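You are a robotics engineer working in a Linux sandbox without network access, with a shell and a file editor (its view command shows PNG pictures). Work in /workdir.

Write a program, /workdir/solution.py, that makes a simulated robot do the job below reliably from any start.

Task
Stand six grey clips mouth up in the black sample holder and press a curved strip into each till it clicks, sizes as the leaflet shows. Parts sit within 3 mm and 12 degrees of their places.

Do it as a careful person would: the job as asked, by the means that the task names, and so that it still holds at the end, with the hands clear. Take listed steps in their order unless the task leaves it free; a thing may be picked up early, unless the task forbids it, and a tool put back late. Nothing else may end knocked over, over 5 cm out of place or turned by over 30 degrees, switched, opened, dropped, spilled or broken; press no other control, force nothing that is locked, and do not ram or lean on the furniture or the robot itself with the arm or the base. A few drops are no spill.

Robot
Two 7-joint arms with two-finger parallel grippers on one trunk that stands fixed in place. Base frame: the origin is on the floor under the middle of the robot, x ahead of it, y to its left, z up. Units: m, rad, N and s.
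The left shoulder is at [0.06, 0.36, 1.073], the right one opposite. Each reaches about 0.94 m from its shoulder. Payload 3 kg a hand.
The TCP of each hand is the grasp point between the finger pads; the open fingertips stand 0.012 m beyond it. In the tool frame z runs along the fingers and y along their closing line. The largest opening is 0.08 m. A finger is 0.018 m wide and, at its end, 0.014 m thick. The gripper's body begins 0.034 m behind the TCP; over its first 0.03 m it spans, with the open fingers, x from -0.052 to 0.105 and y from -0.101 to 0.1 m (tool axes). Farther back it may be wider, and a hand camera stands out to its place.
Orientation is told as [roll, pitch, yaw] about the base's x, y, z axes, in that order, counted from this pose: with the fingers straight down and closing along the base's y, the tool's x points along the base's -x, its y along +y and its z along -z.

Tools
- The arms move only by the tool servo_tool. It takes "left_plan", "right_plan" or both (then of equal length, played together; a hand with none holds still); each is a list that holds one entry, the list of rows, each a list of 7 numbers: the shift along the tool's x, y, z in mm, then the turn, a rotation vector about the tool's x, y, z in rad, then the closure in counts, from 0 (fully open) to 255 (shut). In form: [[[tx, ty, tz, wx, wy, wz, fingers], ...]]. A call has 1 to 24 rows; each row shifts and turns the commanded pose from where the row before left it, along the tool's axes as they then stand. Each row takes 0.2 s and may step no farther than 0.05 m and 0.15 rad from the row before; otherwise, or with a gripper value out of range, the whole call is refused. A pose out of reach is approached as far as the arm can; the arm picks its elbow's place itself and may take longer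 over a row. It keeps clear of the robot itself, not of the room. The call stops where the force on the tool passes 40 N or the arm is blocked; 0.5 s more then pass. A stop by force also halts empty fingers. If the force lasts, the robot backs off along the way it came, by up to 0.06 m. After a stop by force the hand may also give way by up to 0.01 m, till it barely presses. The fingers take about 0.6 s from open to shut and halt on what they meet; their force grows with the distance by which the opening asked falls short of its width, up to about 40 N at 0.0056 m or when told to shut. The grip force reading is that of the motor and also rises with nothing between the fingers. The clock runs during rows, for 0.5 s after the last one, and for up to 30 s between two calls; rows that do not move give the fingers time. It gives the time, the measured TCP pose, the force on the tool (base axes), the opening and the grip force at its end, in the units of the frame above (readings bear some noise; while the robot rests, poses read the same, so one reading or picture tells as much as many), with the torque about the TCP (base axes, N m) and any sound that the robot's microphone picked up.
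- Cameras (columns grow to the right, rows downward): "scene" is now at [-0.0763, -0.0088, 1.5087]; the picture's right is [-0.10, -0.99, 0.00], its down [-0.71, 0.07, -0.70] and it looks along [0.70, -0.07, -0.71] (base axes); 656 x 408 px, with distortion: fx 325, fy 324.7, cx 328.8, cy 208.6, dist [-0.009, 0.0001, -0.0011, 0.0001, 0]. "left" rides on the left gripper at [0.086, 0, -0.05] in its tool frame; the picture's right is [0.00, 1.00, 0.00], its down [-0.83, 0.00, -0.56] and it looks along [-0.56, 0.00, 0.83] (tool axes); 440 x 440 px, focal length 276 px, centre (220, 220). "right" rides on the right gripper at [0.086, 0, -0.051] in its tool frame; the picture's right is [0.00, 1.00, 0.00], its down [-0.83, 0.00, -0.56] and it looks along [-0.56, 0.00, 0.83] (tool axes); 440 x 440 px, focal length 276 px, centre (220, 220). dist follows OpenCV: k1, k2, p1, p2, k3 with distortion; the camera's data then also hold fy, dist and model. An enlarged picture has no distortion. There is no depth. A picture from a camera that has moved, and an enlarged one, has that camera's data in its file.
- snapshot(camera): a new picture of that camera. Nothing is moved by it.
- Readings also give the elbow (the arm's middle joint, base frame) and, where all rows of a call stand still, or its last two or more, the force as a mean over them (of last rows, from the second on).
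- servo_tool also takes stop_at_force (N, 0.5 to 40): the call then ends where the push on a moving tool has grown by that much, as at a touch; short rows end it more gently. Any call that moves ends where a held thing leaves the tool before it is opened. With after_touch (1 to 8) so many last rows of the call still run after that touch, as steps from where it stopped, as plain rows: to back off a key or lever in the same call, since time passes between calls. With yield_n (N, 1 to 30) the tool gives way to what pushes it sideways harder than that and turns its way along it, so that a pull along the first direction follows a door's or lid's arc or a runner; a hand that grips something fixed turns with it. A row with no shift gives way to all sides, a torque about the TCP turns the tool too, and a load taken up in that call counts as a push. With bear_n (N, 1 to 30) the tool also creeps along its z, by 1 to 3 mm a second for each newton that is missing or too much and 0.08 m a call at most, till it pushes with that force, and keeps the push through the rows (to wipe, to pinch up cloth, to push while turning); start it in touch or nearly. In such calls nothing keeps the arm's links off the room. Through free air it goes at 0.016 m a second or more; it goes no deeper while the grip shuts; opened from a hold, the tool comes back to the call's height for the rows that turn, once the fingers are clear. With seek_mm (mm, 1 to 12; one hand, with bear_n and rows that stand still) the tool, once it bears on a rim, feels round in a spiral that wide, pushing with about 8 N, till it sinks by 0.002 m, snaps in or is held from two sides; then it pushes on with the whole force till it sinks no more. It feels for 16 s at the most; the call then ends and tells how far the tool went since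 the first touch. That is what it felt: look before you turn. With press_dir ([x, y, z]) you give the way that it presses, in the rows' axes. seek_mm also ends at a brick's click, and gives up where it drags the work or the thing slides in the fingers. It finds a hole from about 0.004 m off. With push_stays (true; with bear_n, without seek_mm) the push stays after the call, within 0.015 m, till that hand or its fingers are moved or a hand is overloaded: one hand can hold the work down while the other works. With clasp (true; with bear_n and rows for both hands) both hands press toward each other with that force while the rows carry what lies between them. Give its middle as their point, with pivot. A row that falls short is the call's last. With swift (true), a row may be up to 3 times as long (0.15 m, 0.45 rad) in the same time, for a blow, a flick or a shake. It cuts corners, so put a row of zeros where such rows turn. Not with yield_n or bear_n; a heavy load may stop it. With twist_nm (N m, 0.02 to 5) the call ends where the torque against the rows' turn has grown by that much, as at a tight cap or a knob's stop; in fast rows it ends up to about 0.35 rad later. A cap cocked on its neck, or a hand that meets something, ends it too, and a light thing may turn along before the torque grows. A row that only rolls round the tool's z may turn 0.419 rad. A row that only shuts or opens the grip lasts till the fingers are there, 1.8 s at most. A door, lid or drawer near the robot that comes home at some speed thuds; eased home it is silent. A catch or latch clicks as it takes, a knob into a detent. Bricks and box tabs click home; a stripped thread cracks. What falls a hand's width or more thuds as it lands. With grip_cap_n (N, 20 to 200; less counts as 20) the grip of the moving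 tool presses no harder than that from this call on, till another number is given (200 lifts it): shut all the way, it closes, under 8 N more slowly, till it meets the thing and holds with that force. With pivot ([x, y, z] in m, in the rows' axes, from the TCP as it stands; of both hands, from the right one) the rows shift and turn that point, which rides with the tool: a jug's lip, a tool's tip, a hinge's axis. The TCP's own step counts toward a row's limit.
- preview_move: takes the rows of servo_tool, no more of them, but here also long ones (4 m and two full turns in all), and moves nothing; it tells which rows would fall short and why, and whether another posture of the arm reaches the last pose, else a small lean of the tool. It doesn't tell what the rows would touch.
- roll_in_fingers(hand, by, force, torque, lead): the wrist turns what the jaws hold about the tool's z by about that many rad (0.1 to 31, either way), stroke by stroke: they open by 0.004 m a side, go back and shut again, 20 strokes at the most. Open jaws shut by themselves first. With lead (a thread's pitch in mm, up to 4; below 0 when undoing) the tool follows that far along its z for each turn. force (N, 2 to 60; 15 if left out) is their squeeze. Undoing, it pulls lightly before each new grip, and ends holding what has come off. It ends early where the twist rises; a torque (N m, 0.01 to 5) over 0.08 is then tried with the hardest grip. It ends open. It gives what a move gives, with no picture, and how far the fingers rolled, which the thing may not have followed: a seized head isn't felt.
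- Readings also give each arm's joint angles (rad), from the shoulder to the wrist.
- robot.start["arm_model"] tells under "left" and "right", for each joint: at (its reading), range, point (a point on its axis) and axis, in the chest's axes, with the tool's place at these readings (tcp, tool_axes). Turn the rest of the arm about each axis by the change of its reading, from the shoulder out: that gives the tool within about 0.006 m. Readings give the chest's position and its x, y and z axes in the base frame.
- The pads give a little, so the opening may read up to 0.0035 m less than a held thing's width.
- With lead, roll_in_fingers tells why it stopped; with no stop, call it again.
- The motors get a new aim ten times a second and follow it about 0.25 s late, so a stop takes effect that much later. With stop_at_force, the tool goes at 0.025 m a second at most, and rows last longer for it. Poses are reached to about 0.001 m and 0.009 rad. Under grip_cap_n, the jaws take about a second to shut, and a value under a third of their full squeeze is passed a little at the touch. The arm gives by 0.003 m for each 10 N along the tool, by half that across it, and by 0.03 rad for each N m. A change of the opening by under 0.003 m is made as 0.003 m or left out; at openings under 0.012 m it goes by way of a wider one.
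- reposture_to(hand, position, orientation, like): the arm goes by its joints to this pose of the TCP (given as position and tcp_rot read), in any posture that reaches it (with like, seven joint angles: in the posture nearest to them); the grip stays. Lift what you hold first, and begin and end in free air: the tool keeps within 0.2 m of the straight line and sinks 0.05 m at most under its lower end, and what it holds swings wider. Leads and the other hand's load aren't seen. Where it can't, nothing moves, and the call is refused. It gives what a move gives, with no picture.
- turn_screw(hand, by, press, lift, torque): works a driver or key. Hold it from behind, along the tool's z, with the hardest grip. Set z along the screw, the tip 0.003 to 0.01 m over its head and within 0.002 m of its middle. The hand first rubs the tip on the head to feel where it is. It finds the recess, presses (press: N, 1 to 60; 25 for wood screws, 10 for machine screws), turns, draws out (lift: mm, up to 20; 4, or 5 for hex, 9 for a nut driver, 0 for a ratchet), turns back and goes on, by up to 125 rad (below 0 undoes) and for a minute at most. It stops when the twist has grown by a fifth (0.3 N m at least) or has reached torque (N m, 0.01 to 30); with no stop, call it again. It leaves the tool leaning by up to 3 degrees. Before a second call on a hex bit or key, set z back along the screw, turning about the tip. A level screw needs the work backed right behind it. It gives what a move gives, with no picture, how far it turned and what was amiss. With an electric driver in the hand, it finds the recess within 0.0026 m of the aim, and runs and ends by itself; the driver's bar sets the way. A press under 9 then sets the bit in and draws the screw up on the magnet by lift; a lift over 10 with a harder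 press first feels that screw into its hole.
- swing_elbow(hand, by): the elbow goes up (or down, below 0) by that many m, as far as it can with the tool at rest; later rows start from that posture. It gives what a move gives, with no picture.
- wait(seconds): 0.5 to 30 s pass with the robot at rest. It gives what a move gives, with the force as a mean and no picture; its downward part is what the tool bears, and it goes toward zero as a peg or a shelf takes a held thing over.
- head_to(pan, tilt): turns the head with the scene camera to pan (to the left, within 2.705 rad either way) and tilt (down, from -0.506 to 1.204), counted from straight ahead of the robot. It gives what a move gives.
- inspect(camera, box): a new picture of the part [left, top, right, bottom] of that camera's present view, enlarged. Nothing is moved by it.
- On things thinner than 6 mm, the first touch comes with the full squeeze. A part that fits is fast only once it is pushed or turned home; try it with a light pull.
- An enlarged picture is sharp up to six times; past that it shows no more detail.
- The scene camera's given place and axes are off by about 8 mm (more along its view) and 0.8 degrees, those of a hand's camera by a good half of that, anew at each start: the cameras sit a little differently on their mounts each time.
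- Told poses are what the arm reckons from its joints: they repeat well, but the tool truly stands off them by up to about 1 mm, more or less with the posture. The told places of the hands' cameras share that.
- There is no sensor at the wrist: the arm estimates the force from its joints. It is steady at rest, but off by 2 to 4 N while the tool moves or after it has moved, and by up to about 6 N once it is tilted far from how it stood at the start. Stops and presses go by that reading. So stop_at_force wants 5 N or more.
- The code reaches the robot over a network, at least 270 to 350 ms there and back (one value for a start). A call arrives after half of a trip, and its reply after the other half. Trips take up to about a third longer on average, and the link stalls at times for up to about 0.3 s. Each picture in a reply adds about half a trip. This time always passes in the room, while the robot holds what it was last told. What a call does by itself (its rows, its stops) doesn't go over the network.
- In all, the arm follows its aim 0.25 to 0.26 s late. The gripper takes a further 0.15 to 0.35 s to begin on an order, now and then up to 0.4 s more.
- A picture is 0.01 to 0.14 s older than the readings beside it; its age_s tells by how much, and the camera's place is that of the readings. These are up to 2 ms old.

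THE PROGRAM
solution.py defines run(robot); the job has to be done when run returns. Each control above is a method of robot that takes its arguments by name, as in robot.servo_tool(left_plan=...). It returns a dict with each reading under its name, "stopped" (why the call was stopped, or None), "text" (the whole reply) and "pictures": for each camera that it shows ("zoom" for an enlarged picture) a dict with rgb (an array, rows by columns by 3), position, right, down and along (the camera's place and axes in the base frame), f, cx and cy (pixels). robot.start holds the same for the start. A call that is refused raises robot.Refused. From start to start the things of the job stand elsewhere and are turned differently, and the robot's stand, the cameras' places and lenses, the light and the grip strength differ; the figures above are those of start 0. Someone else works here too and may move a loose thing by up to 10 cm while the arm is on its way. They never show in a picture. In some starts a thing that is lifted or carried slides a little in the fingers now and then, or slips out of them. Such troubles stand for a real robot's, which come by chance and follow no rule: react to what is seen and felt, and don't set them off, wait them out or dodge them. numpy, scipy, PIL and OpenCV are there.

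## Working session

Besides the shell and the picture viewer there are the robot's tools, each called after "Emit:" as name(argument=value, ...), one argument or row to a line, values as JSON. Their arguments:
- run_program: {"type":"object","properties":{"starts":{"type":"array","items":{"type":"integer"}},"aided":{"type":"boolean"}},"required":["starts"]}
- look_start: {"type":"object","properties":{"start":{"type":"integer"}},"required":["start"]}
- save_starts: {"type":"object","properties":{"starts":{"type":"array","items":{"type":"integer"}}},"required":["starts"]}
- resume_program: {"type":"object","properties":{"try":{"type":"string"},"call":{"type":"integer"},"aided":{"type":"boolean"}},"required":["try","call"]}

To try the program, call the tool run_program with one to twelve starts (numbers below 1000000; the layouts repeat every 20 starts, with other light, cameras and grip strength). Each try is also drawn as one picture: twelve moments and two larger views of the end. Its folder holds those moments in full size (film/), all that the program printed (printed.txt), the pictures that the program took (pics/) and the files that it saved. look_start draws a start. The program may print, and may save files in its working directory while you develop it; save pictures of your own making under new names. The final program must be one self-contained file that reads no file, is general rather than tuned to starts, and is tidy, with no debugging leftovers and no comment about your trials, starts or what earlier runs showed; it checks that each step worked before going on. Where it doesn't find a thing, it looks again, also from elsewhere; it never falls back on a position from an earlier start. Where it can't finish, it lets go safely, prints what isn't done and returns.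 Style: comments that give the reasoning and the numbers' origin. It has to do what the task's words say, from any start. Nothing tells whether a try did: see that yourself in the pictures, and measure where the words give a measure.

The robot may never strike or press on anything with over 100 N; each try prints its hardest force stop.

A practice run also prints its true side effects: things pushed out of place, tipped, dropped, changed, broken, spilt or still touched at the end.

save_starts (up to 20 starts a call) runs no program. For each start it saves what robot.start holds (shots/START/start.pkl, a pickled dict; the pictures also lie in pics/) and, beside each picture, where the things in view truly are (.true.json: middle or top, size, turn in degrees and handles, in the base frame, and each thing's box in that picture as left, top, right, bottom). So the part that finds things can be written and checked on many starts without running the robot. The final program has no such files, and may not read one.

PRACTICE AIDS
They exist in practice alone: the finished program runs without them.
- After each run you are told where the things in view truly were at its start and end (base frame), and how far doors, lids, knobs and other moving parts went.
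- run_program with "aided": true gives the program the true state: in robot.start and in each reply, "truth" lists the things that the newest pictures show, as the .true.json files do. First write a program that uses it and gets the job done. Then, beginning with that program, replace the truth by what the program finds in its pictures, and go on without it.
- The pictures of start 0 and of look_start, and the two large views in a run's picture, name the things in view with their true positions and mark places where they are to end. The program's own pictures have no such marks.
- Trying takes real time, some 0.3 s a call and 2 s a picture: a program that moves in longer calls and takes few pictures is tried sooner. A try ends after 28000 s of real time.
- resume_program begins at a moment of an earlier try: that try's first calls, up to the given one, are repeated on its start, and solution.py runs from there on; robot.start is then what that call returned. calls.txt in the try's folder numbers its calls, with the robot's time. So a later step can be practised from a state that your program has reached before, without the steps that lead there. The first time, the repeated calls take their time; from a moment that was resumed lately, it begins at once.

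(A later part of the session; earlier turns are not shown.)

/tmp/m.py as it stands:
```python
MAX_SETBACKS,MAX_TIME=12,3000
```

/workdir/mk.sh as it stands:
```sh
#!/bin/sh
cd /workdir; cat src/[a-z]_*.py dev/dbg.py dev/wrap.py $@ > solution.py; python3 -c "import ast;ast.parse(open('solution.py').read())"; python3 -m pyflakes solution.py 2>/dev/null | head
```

```bash
cd /workdir; cat src/f_*.py src/g_*.py
```

```text
# ---------------------------------------------------------------------------
# Moving about the bench, picking and placing
# ---------------------------------------------------------------------------

PLAY = 8.0        # how much wider than a part the fingers open: twice what its place may be off, on each side
HOVER = 35.0      # height over a grip from which the part is looked at once more, clear of the fingertips
TRAVEL_GAP = 8.0  # room kept on long moves, in which the arm lags and cuts corners
LEAST_GAP = 0.8   # room round the fingers at a part; the arm lands within half a millimetre
TOUCH = 6.0       # N; the force estimate wanders by up to 4 N
SHUT = 0.15       # an opening up to this means empty fingers; a strip held by its faces reads more
SEEK_PUSH = 10.0  # N that take a part down its socket, a little over the 8 N with which the seek feels round

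# How the hand holds a part: the pinch, and the tool's frame in the part's frame.
Grip = collections.namedtuple('Grip', 'pinch tool')


def at_height(stance, height):
    return np.r_[stance[:2], height, stance[3:]]


def room_for(frame, grip, obstacles, slack=0):
    """The least gap (up to 2.5 mm) round the hand that grips a part at this frame, landing slack mm to any side."""
    hand = placed(frame @ grip.tool, np.vstack([finger_solid(grip.pinch.width), hand_solid(grip.pinch.width + PLAY)]))
    shifts = slack * np.array([(1, 0, 0), (-1, 0, 0), (0, 1, 0), (0, -1, 0)])[:4 if slack else 1]
    return clearance(np.vstack([placed(pose(shift), hand) for shift in shifts]), obstacles, 2.5)


class Worker:
    """The working arm, with what it holds and the bench that it must keep clear of."""

    def __init__(self, arm, bench):
        self.arm, self.bench = arm, bench
        self.part = self.grip = None

    @property
    def held_frame(self):
        return self.arm.tool @ inverse(self.grip.tool)

    def note_held(self, frame):
        """Take this as the held part's true frame."""
        self.part.frame, self.grip = frame, Grip(self.grip.pinch, inverse(frame) @ self.arm.tool)

    def gap(self, stances):
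        """The least room along a way, for the hand and its load."""
        load = placed(inverse(self.grip.tool), self.part.shape.hull) if self.part else NOTHING
        solid, obstacles = np.vstack([hand_solid(self.arm.opening), load]), self.bench.obstacles([self.part])
        return min(clearance(placed(tool_frame(stance), solid), obstacles) for stance in subdivided(stances, 12, 5))

    def route(self, goal):
        """The legs of a way: straight if that is free; else up, across and down, maybe turning amid the bench."""
        start = self.arm.aim
        if self.gap([start, goal]) >= TRAVEL_GAP:
            return [[goal]]
        hub = self.bench.spot(*self.bench.limits.mean(0) - [50, 0])[:2]
        for rise, detour in sorted(itertools.product(range(0, 220, 15), (0, 60)), key=sum):
            ends = [at_height(stance, max(start[2], goal[2]) + rise) for stance in (start, goal)]
            across = [ends[0], *[np.r_[hub, end[2:]] for end in ends if detour], ends[1]]
            if self.gap(across) >= TRAVEL_GAP and self.gap([ends[1], goal]) > 0.5:
                return [[ends[0], *across], [goal]]  # the repeated stance is a pause that keeps the corner sharp
        return None

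    def get_to(self, goal):
        """Go to the goal if there is a way. Tells whether there is.

        Leaning the hand in the arm's own plane can run the wrist into its stop, which the preview doesn't foresee.
        With the hand upright the elbow can be swung aside, and then the wrist rolls round the stop.
        """
        arm = self.arm
        for _ in range(3):
            legs = self.route(goal)
            if legs is None or not arm.reaches(sum(legs, [])):
                return False
            if all(arm.arrives(*leg) for leg in legs):
                self.check_load()
                return True
            self.straighten(elbow_rise=-150)
        return False

    def straighten(self, elbow_rise):
        """Lift the hand clear of everything, set it upright, and swing the elbow."""
        over = at_height(self.arm.aim, max(self.arm.aim[2], self.bench.height + 110))
        self.arm.arrives(over, over, np.r_[over[:4], 0, 0])
        self.arm.swing_elbow(elbow_rise)

    def travel(self, goal):
        if not self.get_to(goal):
            raise Setback('there is no free way for the hand')

    def view(self, point, yaw):
        """Go where the camera sees the point from this side, as close as there is room. Tells whether it got there."""
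        stances = [self.arm.aimed_at(point, distance, self.bench.yaw + yaw, pitch)
                   for distance, pitch in ((160, -8), (190, 0), (230, 12))]
        return any(self.gap([stance]) >= TRAVEL_GAP and self.get_to(stance) for stance in stances)

    def holds(self, pinch):
        """The pads give, so a grip reads about 0.8 mm under the part's width, and up to 3.5 mm on a point."""
        return max(pinch.width - 3.5, SHUT) < self.arm.opening < pinch.width + 1.2

    def check_load(self):
        if self.part and not self.holds(self.grip.pinch):
            raise Setback(f'the {self.part.shape.name} has slipped')

    def lower(self, depth, step=2.0):
        """Go down till something is touched. Gives how far the hand went."""
        start = self.arm.tool[2, 3]
        self.arm.shift(-depth * UP, step, stop_at_force=TOUCH)
        return start - self.arm.tool[2, 3]

    def align(self, tool, point, tolerance):
        """Bring a point (in tool axes) to where it lies at this tool frame.

        The arm lands on a grid of 1 mm, so the tolerance has to be over half of that.
        """
        for _ in range(3):
            error = apply(tool, point) - apply(self.arm.tool, point)
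            if (abs(error) < tolerance).all():
                return
            self.arm.shift(np.round(error))

    def sight(self, part):
        """Where the part is seen now. One picture tells no depth, so it keeps its height."""
        picture = self.arm.close_up(part.middle, part.shape.radius + 6, self.bench.things([part]))
        spread = np.r_[np.full(3, 2.0), 0.1 + 3 * abs(part.frame[2, :3])]  # it may have slid or turned, not tilted
        guesses = [turned(part.frame, part.shape.middle, yaw * part.frame[2, :3]) for yaw in range(-8, 9, 4)]
        quality, frame = locate(part.shape, guesses, [picture], 5, spread, tries=3)
        if quality < GLIMPSED:
            raise Setback(f'the {part.shape.name} is no longer where it was')
        middle = apply(frame, part.shape.middle)
        return slid(frame, middle, picture.eye, part.middle[2] - middle[2])

    def pick(self, part, grip):
        """Look at the part once more from just above it, grip it and lift it.

        That look may be 2 mm off itself. So in a narrow place the fingers follow it only as far as they have room.
        """
        arm, planned, obstacles = self.arm, part.middle, self.bench.obstacles([part])
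        self.travel(stance_of(raised(part.frame @ grip.tool, HOVER)))
        arm.set_opening(grip.pinch.width + PLAY)
        part.frame = self.sight(part)
        aims = [pose(share * (planned - part.middle)) @ part.frame for share in np.linspace(0, 1, 5)]
        tool = max(aims, key=lambda aim: min(room_for(aim, grip, obstacles), LEAST_GAP)) @ grip.tool
        stance = stance_of(tool, arm.aim[3])
        above = max(corners(part.solid)[..., 2].max() - stance[2], 0) + FINGERTIP + 4
        arm.go(at_height(stance, stance[2] + above), step=12)
        self.align(raised(tool, above), np.zeros(3), 0.7)
        if self.lower(depth := arm.tool[2, 3] - stance[2], step=4) < depth - 2:
            raise Setback(f'the fingers have met something beside the {part.shape.name}')
        arm.set_opening(0)
        # Closing centres and squares the part; the hand's other errors stay in the grip.
        errors = difference(part.frame @ grip.tool, arm.tool) * [1, 0, 1, 0, 1, 0]
        self.part, self.grip = part, Grip(grip.pinch, nudged(grip.tool, errors))
        if arm.shift(12 * UP, step=4, stop_at_force=15):  # a part weighs a gram, so this much means it is caught
            self.release()
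            raise Setback(f'the {part.shape.name} does not come up')
        self.check_load()

    def nudge(self, start, end):
        """Push gently with the shut fingertips from one stance to the other."""
        self.travel(at_height(start, start[2] + HOVER))
        self.arm.set_opening(0)
        if self.lower(HOVER, step=4) > HOVER - 2:
            self.arm.follow([end], step=2, stop_at_force=TOUCH + 2)
        self.arm.shift(HOVER * UP, step=10)

    def release(self, lift=30.0):
        """Take the load off the hand, open it and lift it."""
        self.arm.follow([at_height(self.arm.aim, self.arm.tool[2, 3])])
        self.arm.set_opening(self.grip.pinch.width + PLAY)
        self.part = self.grip = None
        self.arm.shift(lift * UP, step=10)

    def put(self, place):
        """Set the held part down by touch. A strip that stands on the rim of its slot is felt into it."""
        part, tool = self.part, place @ self.grip.tool
        self.travel(stance_of(raised(tool, 12)))
        self.lower(20)
        if place is part.slot and self.arm.tool[2, 3] > tool[2, 3] + 3:
            self.arm.seek(SEEK_PUSH, 4)
        self.check_load()
        part.frame = place
        self.release()
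        self.straighten(elbow_rise=400)  # the posture from which most can be reached


# ---------------------------------------------------------------------------
# Finding the parts
# ---------------------------------------------------------------------------

RACK_LEAN = 3.0  # degrees that a strip leans in its slot, the way it bends


def grey_patches(bench, pictures):
    """Points where the pictures show the parts' bluish grey, the largest patches first.

    In log(green / red) the parts lie about 0.05 above the holder and racks, the mat 0.45 above, its border
    0.45 below. Thin seams between those colours are too narrow to count. The holder's flanks mirror the mat
    in the parts' tint, but are darker than its top.
    """
    holder, top = placed(bench.holder, HOLDER.solid), placed(bench.holder, boxes((-23, 17, -114, 114, -0.1, 0)))
    logs = [np.log(cv2.GaussianBlur(picture.rgb, (0, 0), 1.5) + 4) for picture in pictures]
    colours = [np.dstack([log[..., 0], log[..., 1] - log[..., 0]]) for log in logs]
    black = np.median(np.vstack([colour[picture.covered_by(top)] for colour, picture in zip(colours, pictures)]), 0)
    patches = []
    for picture, colour in zip(pictures, colours):
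        light, tint = (colour - black).transpose(2, 0, 1)
        points = picture.on_plane(np.indices(tint.shape)[::-1].transpose(1, 2, 0), bench.height + 5)
        pixel_size = np.linalg.norm(points[len(points) // 2, -1] - points[len(points) // 2, 0]) / tint.shape[1]
        least = np.where(picture.covered_by(grown(bench.fixtures, 1.5)), 0.022, -0.2)
        flank = picture.covered_by(grown(holder, 1.5)) & ~picture.covered_by(top) & (light < 0.1)
        known = np.vstack([grown(part.solid, 2.5) for part in bench.parts] + [grown(picture.blockers, 2)])
        mask = (tint > least) & (tint < 0.3) & bench.covers(points, 8) & ~flank & ~picture.covered_by(known)
        for blob in blobs(opened(mask, 2 * int(1.3 / pixel_size) + 1)):
            if (area := len(blob) * pixel_size ** 2) > 14:  # a quarter of a clip's smallest side
                patches.append((area, points[blob[:, 1], blob[:, 0]].mean(0)))
    return [point for _, point in sorted(patches, key=lambda patch: -patch[0])]


def settled(bench, part):
    """Take the fit's noise (up to 4 degrees and 3 mm) out of a part's pose: it rests on the table or the holder."""
    up = part.frame[:3, :3] @ part.rest[1]
    if up[2] > np.cos(np.radians(4)):
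        part.frame = turned(part.frame, part.shape.middle, np.degrees(np.cross(up, UP)) @ part.frame[:3, :3])
    for height in (bench.height, bench.height + HOLDER_HEIGHT):
        if -3.5 < part.bottom - height < 2.5:
            part.frame = raised(part.frame, height - part.bottom)
    return part


def match_parts(bench, shapes, pictures, spot, leaning):
    """Try the shapes at the spot in steps of 15 degrees, on their rests or leaning in any way; then flip the best.

    Gives the matches that neither sink into the table nor float over the sockets, and that show enough of a part:
    in two close pictures even a short strip gathers twice the evidence asked here.
    """
    heights, angles = np.linspace(-1, 1, 180), np.arange(180) * np.pi * (3 - np.sqrt(5))  # an even net on a ball
    net = np.c_[np.sqrt(1 - heights ** 2)[:, None] * np.c_[np.cos(angles), np.sin(angles)], heights]
    matches = []
    for shape in shapes:
        poses = [resting(shape, up, np.zeros(3)) for up in (net if leaning else [up for _, up in shape.rests])]
        guesses = [pose(spot, turn(z=yaw)) @ each for yaw in range(0, 360, 15) for each in poses]
        found = recognise(shape, guesses, pictures, 11 + 0.4 * shape.radius, slack=8, tries=16 if leaning else 8)
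        best = max(found, key=lambda match: match.evidence).frame
        guesses = [best @ pose(shape.middle, flip) @ pose(-shape.middle) for flip in shape.flips]
        matches += found + recognise(shape, guesses, pictures, 0.4 * shape.radius, slack=8, tries=len(guesses))
    return [match for match in matches if match.evidence > 45 and match.support > FOUND
            and -3 < Part(match.shape, match.frame).bottom - bench.height < 25]


def examine(worker, point, shapes):
    """Look at a point from more and more sides till one part in one pose clearly fits best. Gives it, or None.

    A clip's sides differ by a few ribs only, which are worth an evidence of about 30.
    """
    bench, pictures, part = worker.bench, [], None
    on_fixture = inside(point[None], grown(bench.fixtures, 6))[0]
    spot = np.r_[point[:2], bench.height + HOLDER_HEIGHT * on_fixture]
    reach = max(shape.radius for shape in shapes)
    for yaw in (0, 70, -50, 130, 35):
        if not worker.view(spot + 5 * UP, yaw):
            continue
        pictures.append(worker.arm.close_up(spot + 5 * UP, 1.3 * reach + 12, bench.things()))
        if len(pictures) < 2:
            continue
        matches = match_parts(bench, shapes, pictures, spot, leaning=False)
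        if not any(match.support > SURE for match in matches):
            matches += match_parts(bench, shapes, pictures, spot, leaning=True)
        if not matches:
            if len(pictures) > 2:
                return None
            continue
        best = max(matches, key=lambda match: match.evidence)
        part = settled(bench, Part(best.shape, best.frame))
        spot = np.r_[part.middle[:2], part.bottom]
        rivals = [match for match in matches
                  if match.shape is not best.shape or angle_between(match.frame, best.frame) > 30]
        if best.support > SURE and all(match.evidence < best.evidence - 30 for match in rivals):
            break
    return part


def read_row(worker, row, feet, slack, yaws=(0, -35)):
    """The best match of a strip at each of these frames along the rack or the holder, seen from two sides."""
    bench, views = worker.bench, []
    blockers = bench.things([part for part in bench.parts if part.shape is not CLIP])
    for yaw in yaws:
        worker.travel(worker.arm.aimed_at(apply(row, [15, 0, 25]), 260, bench.yaw + yaw, 0))
        views.append([worker.arm.close_up(apply(foot, [14, 0, 24]), 38, blockers) for foot in feet])
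    return [max((match for shape in STRIPS for match in recognise(shape, [foot], pictures, 5, slack)),
                key=lambda match: match.evidence) for foot, pictures in zip(feet, zip(*views))]


def read_rack(worker):
    """Tell the size of the strip in each slot of the rack that isn't known."""
    bench = worker.bench
    slots = [bench.strip_rack @ pose([0, y, 0], turn(y=RACK_LEAN)) for y in ROW]
    slots = [slot for slot in slots if all(np.linalg.norm((part.frame - slot)[:3, 3]) > 8 for part in bench.parts)]
    for slot, best in zip(slots, read_row(worker, bench.strip_rack, slots, slack=2)):
        if best.support > FOUND:
            bench.parts.append(Part(best.shape, slot, slot))


def missing(bench, shapes):
    """Those of the shapes of which not all parts are known."""
    counts = collections.Counter(part.shape for part in bench.parts)
    return [shape for shape in shapes if counts[shape] < (6 if shape is CLIP else 2)]


def survey(worker):
    """Find the parts that are not yet known, looking from up to three places.

    The table is taken in eight enlarged tiles. The largest grey patches are examined first, so once three of them
    have held nothing, another place is a better hope than the smaller ones.
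    """
    bench, arm = worker.bench, worker.arm
    (front, right), (back, left) = bench.limits
    if missing(bench, STRIPS):
        read_rack(worker)
    for side, yaw in ((0, 0), (50, -25), (-50, 25)):
        if not missing(bench, SHAPES):
            return
        middle = bench.spot((front + back) / 2 + 40, (left + right) / 2 + side)
        if not worker.get_to(arm.aimed_at(middle, 410, bench.yaw + yaw, 15)):
            continue
        tiles = [arm.close_up(bench.spot(x, y), 95)
                 for x in (front + 70, back - 70) for y in np.linspace(right + 75, left - 75, 4)]
        points = grey_patches(bench, tiles)
        for kind in ([CLIP], STRIPS):
            duds = []
            for point in points:
                known = np.vstack([NOTHING, *[part.solid for part in bench.parts]])
                if not missing(bench, kind) or len(duds) == 3:
                    break
                if inside(point[None], grown(known, 9))[0] or any(np.linalg.norm(point - dud) < 9 for dud in duds):
                    continue
                part = examine(worker, point, missing(bench, kind))
                if part and all(np.linalg.norm(part.middle - other.middle) > 4 for other in bench.parts):
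                    bench.parts.append(part)
                else:
                    duds.append(point)
```

```bash
cd /workdir; cat src/h_*.py src/i_*.py
```

```text
# ---------------------------------------------------------------------------
# Choosing grips and places
# ---------------------------------------------------------------------------

# A part is tipped by a quarter turn about the closing line: gripped with the camera 44 degrees up, it is
# set down with the camera 46 degrees down. The camera then hangs below the fingertips, beyond the table's edge.
TIPPING_PITCH = -46
OFF_TABLE = 0.8  # how far the fingertips stay over the table: a lying clip is only 4.4 mm high
MOST_LEAN = 48   # degrees from the vertical at which the hand's connector meets the table
PAD_CORNERS = np.array([(-9, 0, 9), (-6, 0, 12), (6, 0, 12), (9, 0, 9)])  # 18 mm wide, with chamfers of 3 mm
PAD_SHIFTS = np.array([(x, 0, z) for x in np.arange(-12, 12.1, 1.0) for z in np.arange(-12, 12.1, 0.75)])


def grips_for(part, up, pinch, side, pitch, free_foot, anchor=None):
    """(cost, grip) for the pads' possible places on the part, if the tool is to have this pitch once up points up.

    A grip needs 12 square mm on each pad. It is the cheaper the more contact it has, the nearer it is to the
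    anchor, the more upright the hand is and the less the part has to fall.
    """
    across = side * pinch.line
    rotation = np.column_stack([np.cross(across, up), across, up]) @ turn(y=pitch) @ FINGERS_DOWN
    rises = part.frame[2, :3] @ rotation
    if abs(across @ up) > 0.1 or abs(rises[1]) > 0.4 or -rises[2] < np.cos(np.radians(MOST_LEAN)):
        return []
    origins = (pinch.touch.mean(0) if anchor is None else anchor) + (PAD_SHIFTS - [0, 0, 6]) @ rotation.T
    x, _, z = ((pinch.touch - origins[:, None]) @ rotation).transpose(2, 0, 1)
    on_pad = (abs(x) < 9) & (z > -5) & (z < 12) & (abs(x) + z < 18)
    contact = on_pad.sum(1) * (on_pad & (z < 12 - pinch.depth)).any(1)
    pads, body = origins[:, None] + PAD_CORNERS @ rotation.T, corners(part.shape.hull)
    bare_now, bare_then = ((pads @ way).min(1) - (body @ way).min() for way in (part.frame[2, :3], up))
    costs = (0.3 * np.linalg.norm(PAD_SHIFTS, axis=1) + 200 / np.maximum(contact, 1) + 0.08 * abs(pitch)
             + 4 * np.maximum(-bare_then, 0) + 6 * pinch.depth)
    return [(costs[index], Grip(pinch, pose(origins[index], rotation)))
            for index in np.nonzero((contact >= 12) & (bare_now >= 1) & (bare_then >= free_foot))[0]]


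def fitting_grips(part):
    """Grips with which the part can go straight to its goal, the camera facing it as the leaflet does."""
    shape = part.shape
    return [option for pitch in (0, -8, 8, -16, 16, -24, 24)
            for option in grips_for(part, UP, shape.pinches[0], 1, pitch, shape.free_foot, shape.grip_point)]


def tipping_grips(part):
    """(side up, grips) for each rest that is one tip nearer to the goal."""
    return [(up, [option for pinch in part.shape.pinches for side in (1, -1)
                  for option in grips_for(part, up, pinch, side, TIPPING_PITCH, OFF_TABLE - part.shape.fall)])
            for tips, up in part.shape.rests if tips == part.rest[0] - 1]


def carrying_grips(part):
    return [option for pinch in part.shape.pinches for side in (1, -1) for pitch in (0, -15, 15, 30)
            for option in grips_for(part, part.rest[1], pinch, side, pitch, OFF_TABLE)]


class Planner:
    """Finds the next move of a part: to its goal, onto another side, or to where there is room for either."""

    def __init__(self, arm, bench):
        self.arm, self.bench = arm, bench

    def reaches(self, *tools):
        stances = [stance_of(tool) for tool in tools]
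        over = self.bench.height + 130
        return self.arm.reaches([waypoint for stance in stances
                                 for waypoint in (at_height(stance, over), stance, at_height(stance, over))])

    def free_grips(self, part, options, slack, goal=None):
        """The grips that have room at the part and at its goal and that the arm reaches, cheapest first."""
        obstacles, unreachable = self.bench.obstacles([part]), []
        queue = [(cost, index, False) for index, (cost, _) in enumerate(options)]
        heapq.heapify(queue)
        while queue:
            cost, index, judged = heapq.heappop(queue)
            grip = options[index][1]
            frames = [part.frame] if goal is None else [part.frame, goal]
            if not judged:
                gap = min(room_for(frame, grip, obstacles, slack * (frame is part.frame)) for frame in frames)
                if gap > LEAST_GAP:
                    heapq.heappush(queue, (cost + 3 * (2.5 - gap), index, True))
            elif not any(np.allclose(grip.tool[:3, :3], rotation) for rotation in unreachable):
                unreachable.append(grip.tool[:3, :3])  # one grip of each direction is enough
                if self.reaches(*[frame @ grip.tool for frame in frames]):
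                    yield grip

    def place_for(self, part, grip, up, look_ahead=False):
        """A free place to rest the part with this side up; with look_ahead, one that has room for its next grip.

        Places near the part and little turning of the wrist are preferred. They keep 40 mm from the table's edge
        and a finger's thickness from other things. Where the arm doesn't reach, the neighbours are passed over too.
        """
        bench, shape = self.bench, part.shape
        obstacles, things = bench.obstacles([part]), bench.things([part])
        model = Part(shape, resting(shape, up, np.zeros(3)))
        fall = max(OFF_TABLE - apply(model.frame @ grip.tool, PAD_CORNERS)[:, 2].min(), 0)
        grips = [Grip(grip.pinch, pose(fall * up) @ grip.tool)]
        if look_ahead:
            onward = fitting_grips(model) or [option for _, options in tipping_grips(model) for option in options]
            grips += [each for _, each in sorted(onward, key=lambda option: option[0])[:1]]
        yaws = [stance_of(model.frame @ each.tool)[3] for each in grips]
        low, high = bench.limits + [[40], [-40]]
        options = []
        for x, y, yaw in itertools.product(*map(np.arange, low, high, (25, 25)), range(-90, 181, 30)):
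            spot, angle = bench.spot(x, y), bench.yaw + yaw - yaws[0]
            swing = abs(yaw) + abs(wrapped(yaws[-1] + angle))
            options.append((np.linalg.norm(spot - part.middle) + 1.5 * swing, x, y, angle))
        refusals = []
        for _, x, y, angle in sorted(options):
            place = pose(bench.spot(x, y), turn(z=angle)) @ model.frame
            if (clearance(placed(place, shape.hull), things, 13) < 12
                    or any(room_for(place, each, obstacles, slack=4) < 1.5 for each in grips)
                    or any(old == angle and np.hypot(x - old_x, y - old_y) < 70 for old_x, old_y, old in refusals)):
                continue
            if self.reaches(*[place @ each.tool for each in grips]):
                return place
            refusals.append((x, y, angle))
        return None

    def nudge_for(self, part):
        """Two stances between which the shut fingertips push the part towards free room; or None.

        The stroke ends at the part's middle. It begins half the fingers' length (14.5 mm) and a gap short of it.
        """
        bench, options = self.bench, []
        obstacles, things = bench.obstacles([part]), bench.things([part])
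        for angle, across in itertools.product(range(-90, 270, 30), (0, 90)):
            (way, side, _), yaw = turn(z=angle).T, (angle + across + 60) % 180 - 60
            if bench.covers(part.middle + 30 * way, 20):
                room = sum(clearance(placed(pose(step * way + UP), part.solid), things, step) for step in (4, 8, 16))
                for offset, rise in itertools.product(range(-9, 10, 3), (1.5, 4, 7)):
                    end = np.r_[(part.middle + offset * side)[:2], part.bottom + FINGERTIP + rise, yaw, 0, 0]
                    start = end - np.r_[(part.shape.radius + 17) * way, 0, 0, 0]
                    options.append((0.2 * abs(offset) + 0.3 * rise - room, start, end))
        for _, start, end in sorted(options, key=lambda option: option[0]):
            hands = [placed(tool_frame(stance), hand_solid(0)) for stance in subdivided([start, end], 8, 1)]
            if (clearance(hands[0], part.solid) > LEAST_GAP and clearance(hands[-1], part.solid) < -2
                    and clearance(np.vstack(hands), obstacles) > LEAST_GAP and self.reaches(tool_frame(start))):
                return start, end
        return None

    def next_move(self, part, goal, slack):
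        """(grip, place), where the place may be the goal; or None. slack is extra room round the fingers."""
        for grip in self.free_grips(part, fitting_grips(part), slack, goal):
            return grip, goal
        tips = [(*tip, look_ahead) for look_ahead in (True, False) for tip in tipping_grips(part)]
        for up, options, look_ahead in [*tips, (part.rest[1], carrying_grips(part), True)]:
            for grip in itertools.islice(self.free_grips(part, options, slack), 4):
                if (place := self.place_for(part, grip, up, look_ahead)) is not None:
                    return grip, place
        return None


# ---------------------------------------------------------------------------
# The job
# ---------------------------------------------------------------------------

# The leaflet's order: all clips from left to right, then two short, two medium and two long strips.
STEPS = [(CLIP, index) for index in range(6)] + [(STRIPS[index // 2], index) for index in range(6)]
MOST_PUSH = 38.0                    # N; the arm stops itself at 40
MOST_MOVES, MOST_FAILURES = 30, 11  # for one step; a part that has fallen badly takes four moves, and may fall again


def mouth_down(picture, frame):
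    """Whether the clip at this frame is the other way up. While a clip lies flat, its two ends look alike."""
    as_known, turned_over = (evidence(edge_hits(CLIP, fit(CLIP, each, [picture], np.ones(6), (3, 2, 2)), [picture]))
                             for each in (frame, turned(frame, CLIP.middle, (0, 180, 0))))
    return turned_over > as_known


class Job:
    def __init__(self, robot):
        self.robot, self.arm = robot, Arm(robot, 'right')
        self.bench = self.worker = self.planner = None
        self.unsure = True  # whether there may be parts that are not known

    def prepare(self):
        idle = Arm(self.robot, 'left')
        idle.go(np.array([400, 420, max(idle.aim[2], 1050), 0, 0, 0]))  # before its own shoulder, out of the way
        self.bench = find_bench(self.robot, self.arm)
        self.worker, self.planner = Worker(self.arm, self.bench), Planner(self.arm, self.bench)

    def look_at(self, index, height, radius, subjects):
        """A close picture over a socket. It is tied to the socket, which takes out the arm's and camera's errors."""
        socket = self.bench.socket(index)
        picture = self.arm.close_up(apply(socket, height * UP), radius, self.bench.things(subjects))
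        blockers = picture.blockers
        picture.blockers = np.vstack([self.arm.fingers, *[part.solid for part in self.bench.parts]])
        picture = tied(picture, SOCKET, socket)
        if support(edge_hits(SOCKET, socket, [picture])) < SEEN:
            raise Setback('the socket is not to be seen')
        picture.blockers = blockers
        return picture

    def feel_foot(self, index):
        """Stand the held part on the holder before or behind the socket, to learn how far it reaches below the hand."""
        bench, worker, part = self.bench, self.worker, self.worker.part
        places = [pose(bench.holder[:3, 0] * x) @ bench.goal(part.shape, index) for x in (-16, 14)]
        place = max(places, key=lambda place: min(worker.gap([stance_of(raised(place, 4) @ worker.grip.tool)]), 1))
        worker.travel(stance_of(raised(place, 12) @ worker.grip.tool))
        if worker.lower(22) > 21:
            raise Setback(f'the {part.shape.name} is not felt in the fingers')
        self.arm.shift(-1.5 * UP)  # the stop has backed off a little
        part.frame = worker.held_frame
        worker.note_held(raised(part.frame, bench.holder[2, 3] - part.bottom))

    def hover(self, index, target, subjects):
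        """Bring the held part over its socket and see how it truly sits in the fingers. Gives the picture.

        A picture leaves open where along the line of sight the part is; the height found by touch settles that.
        Between the pads it can only have slid or twisted about the closing line. If it has by much, it is not
        where the picture shows it well, so the whole is done again.
        """
        worker, part = self.worker, self.worker.part
        line, twist = worker.grip.pinch.line, part.shape.twist
        for _ in range(3):
            self.feel_foot(index)
            worker.travel(stance_of(target @ worker.grip.tool))
            part.frame = worker.held_frame
            bottom = part.bottom
            picture = self.look_at(index, bottom - self.bench.holder[2, 3], 21, [part, *subjects])
            guesses = [pose(x * self.bench.holder[:3, 0]) @ turned(part.frame, worker.grip.tool[:3, 3], angle * line)
                       for x in range(-6, 7, 3) for angle in range(-twist, twist + 1, 5)]
            spread = np.r_[np.full(3, 2.0), 0.4 * (1 - abs(line)) + (0.01 + twist / 5) * abs(line)]
            quality, part.frame = locate(part.shape, guesses, [picture], 4, spread, tries=6)
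            if quality < GLIMPSED:
                raise Setback(f'the {part.shape.name} is not seen in the fingers')
            worker.note_held(slid(part.frame, part.frame[:3, 3], picture.eye, bottom - part.bottom))
            if abs(difference(target, part.frame)).max() < 5:
                break
        return picture

    def seen_fitted(self, part, index, picture):
        """Whether the picture shows the part at its goal. Notes where exactly it is.

        The limits are about those of the task. A clip has 1 mm of play in its socket, so under a strip's weight
        it leans by up to 10 degrees.
        """
        goal = self.bench.goal(part.shape, index)
        quality, frame = locate(part.shape, [goal], [picture], 3, [1, 1, 1, 3, 3, 3])
        part.frame = slid(frame, apply(frame, part.shape.middle), picture.eye, goal[2, 3] - frame[2, 3])
        error = abs(difference(goal, frame))
        return quality > SEEN and error[:3].max() < 3.5 and error[3:].max() < 10

    def leave_fitted(self, index):
        """Let go of the part at its goal. Tells whether it is seen to stay there."""
        part = self.worker.part
        part.frame = self.bench.goal(part.shape, index)
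        self.worker.release(25)
        picture = self.look_at(index, min(part.shape.middle[2], 16), min(part.shape.radius + 9, 30), [part])
        return self.seen_fitted(part, index, picture)

    def review(self):
        """Check that the fitted strips stand in their places. One not seen from any side is lost with its clip."""
        bench = self.bench
        doubtful = [part for part in bench.parts if part.shape is not CLIP and part.socket is not None]
        for yaws in ((0, -35), (15, 45)):
            if doubtful:
                matches = read_row(self.worker, bench.holder, [part.frame for part in doubtful], 4, yaws)
                doubtful = [part for part, match in zip(doubtful, matches)
                            if match.shape is not part.shape or match.support < SEEN]
        bench.parts = [part for part in bench.parts if part.socket not in [strip.socket for strip in doubtful]]

    def stand_clip(self, index):
        """Lower the held clip into its socket. If it stands on the rim instead, feel round for the opening."""
        worker, clip, goal = self.worker, self.worker.part, self.bench.goal(CLIP, index)
        for _ in range(4):
            if mouth_down(self.hover(index, raised(goal, SOCKET_HEIGHT + 4), []), clip.frame):
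                raise Setback('the clip is held mouth down')
            tool = raised(goal, SOCKET_HEIGHT + 2) @ worker.grip.tool
            self.arm.go(stance_of(tool))
            worker.align(tool, inverse(worker.grip.tool)[:3, 3], np.array([0.55, 0.55, 1.2]))
            worker.lower(SOCKET_HEIGHT + 8)
            if worker.held_frame[2, 3] - goal[2, 3] > 2:
                self.arm.seek(SEEK_PUSH, 3)
            worker.check_load()
            if worker.held_frame[2, 3] - goal[2, 3] < 2:
                if not self.leave_fitted(index):
                    raise Setback('the clip does not stand as it should')
                clip.socket = index
                return
        raise Setback('the clip does not go into its socket')

    def enter_clip(self, mouth, roll):
        """Thread the held strip into the mouth (a frame). Tells whether it got down to the catch.

        The slot is only 0.3 mm wider than the strip, less than the arm's scatter. So the strip is rolled, one
        corner dips in and slides up to its guide, and then the other drops in. The clip's slotted face is 4 mm
        taller than the band across its back. The strip is laid against that face, which leads it past the band.
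        The steps are (towards the band, along the slot, over the mouth, roll); the catch is 10 mm down.
        """
        worker, arm = self.worker, self.arm

        def tool(x, y, z, angle=0):
            return mouth @ pose([x, y * np.sign(roll), z], turn(x=angle)) @ worker.grip.tool

        def feel(*steps):
            arm.follow([stance_of(tool(*step)) + trim for step in steps], step=1.5, stop_at_force=TOUCH + 2)
            return mouth[2, 3] - worker.held_frame[2, 3]

        start = tool(0.3, 1, 3, roll)
        arm.go(stance_of(start), step=4)
        worker.align(start, inverse(worker.grip.tool)[:3, 3], np.array([0.55, 0.55, 1]))
        trim = arm.aim - stance_of(start)
        if all(feel((0.3, before, -1.5, roll), (0.3, after, -1.5, roll), (0.3, after, -3.5, roll)) < 1.5
               for before, after in ((1, -1.5), (-1.5, -2.5))):
            return False
        feel((0.3, 0, -3.5), (-1, 0, -3.5))
        if feel((-1, 0, -8)) < 6 and feel((-2, 0, -3.5), (-2, 0, -8)) < 6:
            return False
        return feel((-0.3, 0, -8), (-0.3, 0, -18)) > 9.9

    def press_home(self):
        """Push harder step by step till the click is heard.

        The arm gives sideways under the push, by up to 4 mm. Each step takes that back, to keep the push straight.
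        """
        arm, start = self.arm, self.arm.tool[:2, 3]
        for _ in range(16):
            if arm.heard_snap or arm.force[2] > MOST_PUSH or arm.shift([*(start - arm.tool[:2, 3]), -2], step=1.2):
                break
        return arm.heard_snap

    def press_strip(self, index):
        """Thread the held strip into its clip and press it home. If need be, shift it or lead with the other corner."""
        bench, worker = self.bench, self.worker
        strip, clip, socket = worker.part, bench.fitted(index, clip=True), bench.socket(index)
        for roll, offset in ((7, 0), (7, 0.5), (-7, 0), (-7, -0.5)):
            # From 9 mm over the clip, the strip's end is seen clear of the holder's back edge.
            picture = self.hover(index, raised(socket, CLIP.size[2] + 9), [clip])
            picture.blockers = np.vstack([picture.blockers, strip.solid])
            if not self.seen_fitted(clip, index, picture):
                bench.parts.remove(clip)
                raise Setback('the clip is no longer in its socket')
            mouth = pose(apply(clip.frame, [0, offset, CLIP.size[2]]), socket[:3, :3])
            if self.enter_clip(mouth, roll) and self.press_home():
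                strip.socket = index  # it has clicked, so pulling at it again would lift the clip out
                if not self.leave_fitted(index) or not self.undone():
                    self.review()
                return
            worker.check_load()
            self.arm.follow([at_height(self.arm.aim, self.arm.tool[2, 3] + 16)], step=3)
        raise Setback('the strip does not click into its clip')

    def choose(self, shape, goal, failures):
        """(part, grip, place) of the next move. Parts in the way of the row go first, lying ones last.

        After repeated failures the fingers get more room, where that can be had. If no part can be gripped,
        one is pushed out of its corner, and all are looked for anew.
        """
        bench = self.bench
        row = placed(bench.holder, boxes((-16, 16, -120, 120, 4, 40)))
        parts = sorted(bench.loose(shape), key=lambda part: (part.rest[0], np.linalg.norm(part.middle - goal[:3, 3])))
        parts = [part for part in parts if clearance(part.solid, row) < 0] or parts
        for slack, part in itertools.product(sorted({1.5 * min(failures, 3), 0}, reverse=True), parts):
            if move := self.planner.next_move(part, goal, slack):
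                return part, *move
        stances = next(filter(None, map(self.planner.nudge_for, parts)), None)
        bench.parts = [part for part in bench.parts if part not in parts]
        if stances:
            self.worker.nudge(*stances)
        raise Setback(f'no {shape.name} is found that the hand can take')

    def advance(self, shape, index, failures):
        """Move one part a step towards this socket."""
        bench, worker, goal = self.bench, self.worker, self.bench.goal(shape, index)
        if self.unsure or not bench.loose(shape):
            survey(worker)
            self.unsure = False
        part, grip, place = self.choose(shape, goal, failures)
        try:
            worker.pick(part, grip)
            if place is not goal:
                worker.put(place)
            elif shape is CLIP:
                self.stand_clip(index)
            else:
                self.press_strip(index)
        except (Setback, self.robot.Refused):
            self.let_go()
            if part.socket is None:
                bench.parts.remove(part)
            raise

    def let_go(self):
        """Free the hand. What it holds goes back to its slot or to a free place; failing that, straight down."""
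        worker, arm, part = self.worker, self.arm, self.worker.part
        arm.follow([at_height(arm.aim, arm.tool[2, 3] + 15)], step=5)
        if part and arm.opening > SHUT:
            part.frame = worker.held_frame
            with contextlib.suppress(Setback, self.robot.Refused):
                place = self.planner.place_for(part, worker.grip, part.rest[1]) if part.slot is None else part.slot
                if place is not None:
                    worker.put(place)
        if worker.part and arm.opening > SHUT:
            worker.lower(arm.tool[2, 3] - self.bench.height)
            worker.release()
        worker.part = worker.grip = None
        arm.set_opening(30)

    def undone(self):
        return [(shape, index) for shape, index in STEPS
                if self.bench is None or not self.bench.fitted(index, shape is CLIP)]

    def work(self):
        moves, failures = collections.Counter(), collections.Counter()
        while self.undone() and moves[step := self.undone()[0]] < MOST_MOVES:
            moves[step] += 1
            try:
                self.advance(*step, failures[step])
            except (Setback, self.robot.Refused):
                failures[step] += 1
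                self.unsure = True
                if failures[step] > MOST_FAILURES:
                    raise

    def withdraw(self):
        if self.bench:
            self.arm.follow([at_height(self.arm.aim, max(self.arm.aim[2], self.bench.height + 220))])


def run(robot):
    job = Job(robot)
    try:
        job.prepare()
        job.work()
    except (Setback, robot.Refused) as trouble:
        print('Stopped:', trouble)
    job.withdraw()
    for shape, index in job.undone():
        print(f'Not done: the {shape.name} at place {index + 1} from the left.')
```

```bash
cd /workdir; cp -r src old/src_041; ./mk.sh /tmp/m.py; wc -l solution.py; cat dev/sum.sh; cat dev/wrap.py | head -120
```

```text
1861 solution.py
#!/bin/sh
for d in runs/$1_*; do echo "--- $d $(grep -c 'enter_clip.*True' $d/out.txt)/$(grep -c 'enter_clip' $d/out.txt) entries; snap F: $(grep press_home $d/out.txt | sed 's/.*-> //; s/F=\[.* \([-0-9.]*\) *\] foot z/\1/; s/True //; s/(.*//' | tr '\n' '|')"
grep  "SETBACK\|ABORT\|HEARD [^s]\|swing_el.*-150\|Traceback\|Error\|NONE\|passed 40" $d/out.txt | cut -c1-170; cat $d/printed.txt; done

import functools,traceback,time as _time
def _fmt(p): 
    f=p.frame; return f"{p.shape.name} at {p.middle} up={f[2,:3]} yaw={heading(f[:3,0]):.0f}"
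def trace(owner,name,before=None,after=None):
    fn=getattr(owner,name) if owner else globals()[name]
    def w(*a,**k):
        if before: say(name,before(*a,**k))
        t0=_time.process_time(); r=fn(*a,**k)
        if after: say(name,'->',after(r,*a,**k),'(%.1fs)'%(_time.process_time()-t0))
        return r
    if owner: setattr(owner,name,w)
    else: globals()[name]=w
trace(None,'examine',after=lambda r,w,p,s:f"{p} => {_fmt(r) if r else None} q={LAST.get('m')}")
_mp=match_parts
def match_parts(bench,shapes,pictures,spot,leaning):
    r=_mp(bench,shapes,pictures,spot,leaning)
    if r:
        m=max(r,key=lambda m:m.evidence); LAST['m']='%.2f/%.0f rival %.0f n=%d%s'%(m.support,m.evidence,max([o.evidence for o in r if angle_between(o.frame,m.frame)>30 or o.shape is not m.shape],default=0),len(pictures),' lean'*leaning)
        for p in pictures: _mark(tied(p,m.shape,m.frame),m.shape,m.frame,m.support)
    else: LAST['m']='nothing n=%d'%len(pictures)
    return r
trace(None,'read_row',after=lambda r,*a,**k:[(m.shape.name[0],round(float(m.support),2)) for m in r])
trace(None,'read_rack',after=lambda r,w:[(p.shape.name[0],int(p.middle[1])) for p in w.bench.parts if p.shape is not CLIP])
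trace(None,'find_bench',after=lambda B,r,A:f"{B.holder[:3,3]} yaw {B.yaw:.2f} lim {B.limits.ravel()} mount {A.mount}")
trace(None,'grey_patches',after=lambda r,*a:len(r))
trace(Planner,'next_move',after=lambda r,s,p,g,sl:f"{_fmt(p)} slack {sl}: "+(f"w={r[0].pinch.width} pick {stance_of(p.frame@r[0].tool)} to {'GOAL' if r[1] is g else stance_of(r[1]@r[0].tool)}" if r else 'NONE'))
trace(Worker,'pick',after=lambda r,w,p,g:f"q={LAST['q']} {p.middle} w={w.arm.opening:.1f} dev {difference(g.tool,w.grip.tool)} j {w.arm.reply['right_joint angles']}")
_nh=Worker.note_held
def nh(self,frame):
    import sys
    who=sys._getframe(1).f_code.co_name
    say(who,'moved by',difference(self.held_frame,frame),'free fit',difference(frame,self.part.frame)[:3] if who=='hover' else '','q',LAST['q'],'F',self.arm.force,'w %.1f'%self.arm.opening); _nh(self,frame)
Worker.note_held=nh
trace(Worker,'align',after=lambda r,w,t,p,tol:apply(t,p)-apply(w.arm.tool,p))
trace(Worker,'lower',after=lambda r,w,d,**k:f"{r:.1f}/{d:.1f} F={w.arm.force}"+foot(w))
def foot(w):
    if not w.part: return ''
    p=apply(inverse(w.bench.holder),w.held_frame[:3,3]); p[1]-=ROW[np.argmin(abs(ROW-p[1]))]; return f" foot {p}"
JOB=[]
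_sk=Arm.seek
def sk(self,*a):
    w=JOB[-1].worker; a0=self.aim.copy(); _sk(self,*a); t=self.reply['text']; say('SEEK',foot(w),'F',self.force,'stance',self.stance-a0,'|',t[:t.find('time:')].replace('\n',' ')[:400],[k for k in self.reply if not k.startswith(('left','right'))])
    if w.part: self.close_up(w.held_frame[:3,3],14)
Arm.seek=sk
trace(Job,'press_home',after=lambda r,j:f"{r} F={j.arm.force} foot z {j.worker.held_frame[2,3]-j.bench.holder[2,3]:.1f}")
trace(Job,'seen_fitted',after=lambda r,j,p,i,pic:f"{r} {p.shape.name} {i} q={LAST['q']} {difference(j.bench.goal(p.shape,i),p.frame)}")
_cl=Worker.check_load
def cl(self):
    if self.part and not self.holds(self.grip.pinch): say('opening',self.arm.opening,'for',self.grip.pinch.width)
    _cl(self)
Worker.check_load=cl
trace(Planner,'nudge_for',after=lambda r,s,p:f'{_fmt(p)} {r}')
trace(Worker,'nudge',after=lambda r,w,a,b:w.arm.stance)
_run=run
def run(robot):
    try: _run(robot)
    except Abort as a: say('ABORT',a)
    except Exception: say(traceback.format_exc()); raise
    finally: say('END'); save()

import io,base64
class _P(pickle.Pickler):
    def persistent_id(self,o):
        if isinstance(o,Shape): return ('shape',SHAPES.index(o))
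        if o is _P.robot: return ('robot',0)
        if isinstance(o,type) and o.__name__ in ('Job','Arm','Worker','Planner','Bench','Part','Grip','Pinch'): return ('class',o.__name__)
class _U(pickle.Unpickler):
    def persistent_load(self,k): return SHAPES[k[1]] if k[0]=='shape' else _P.robot if k[0]=='robot' else globals()[k[1]]
def dump_state(job):
    _P.robot=job.robot; r=job.arm.reply; job.arm.reply={k:v for k,v in r.items() if k!='pictures'}
    b=io.BytesIO(); _P(b).dump(job); job.arm.reply=r; note('state',state=b.getvalue())
def load_state(robot,data):
    _P.robot=robot; return _U(io.BytesIO(base64.b64decode(data))).load()
_adv=Job.advance
def adv(self,*a):
    JOB[:]=[self]; dump_state(self); say('== STEP',a[0].name,a[1]); return _adv(self,*a)
Job.advance=adv

_fo=Arm.follow
def fo(self,*a,**k):
    import sys
    r=_fo(self,*a,**k)
    if sys._getframe(1).f_code.co_name=='feel': say('  feel',foot(JOB[-1].worker),'roll %.1f'%self.stance[5],'F',self.force,'STOPPED' if r else '')
    return r
Arm.follow=fo
trace(Job,'enter_clip',after=lambda r,j,m,roll:(r,j.arm.close_up(m[:3,3],14) and ''))
_sh=Arm.shift
def sh(self,*a,**k):
    import sys
    r=_sh(self,*a,**k)
    if sys._getframe(1).f_code.co_name=='press_home': say('  press',foot(JOB[-1].worker),'F',self.force,'pitch %.1f'%self.stance[4],'STOPPED' if r else '')
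    return r
Arm.shift=sh
trace(Arm,'swing_elbow',after=lambda r,a,h:(h,a.reply['right_joint angles']))
```

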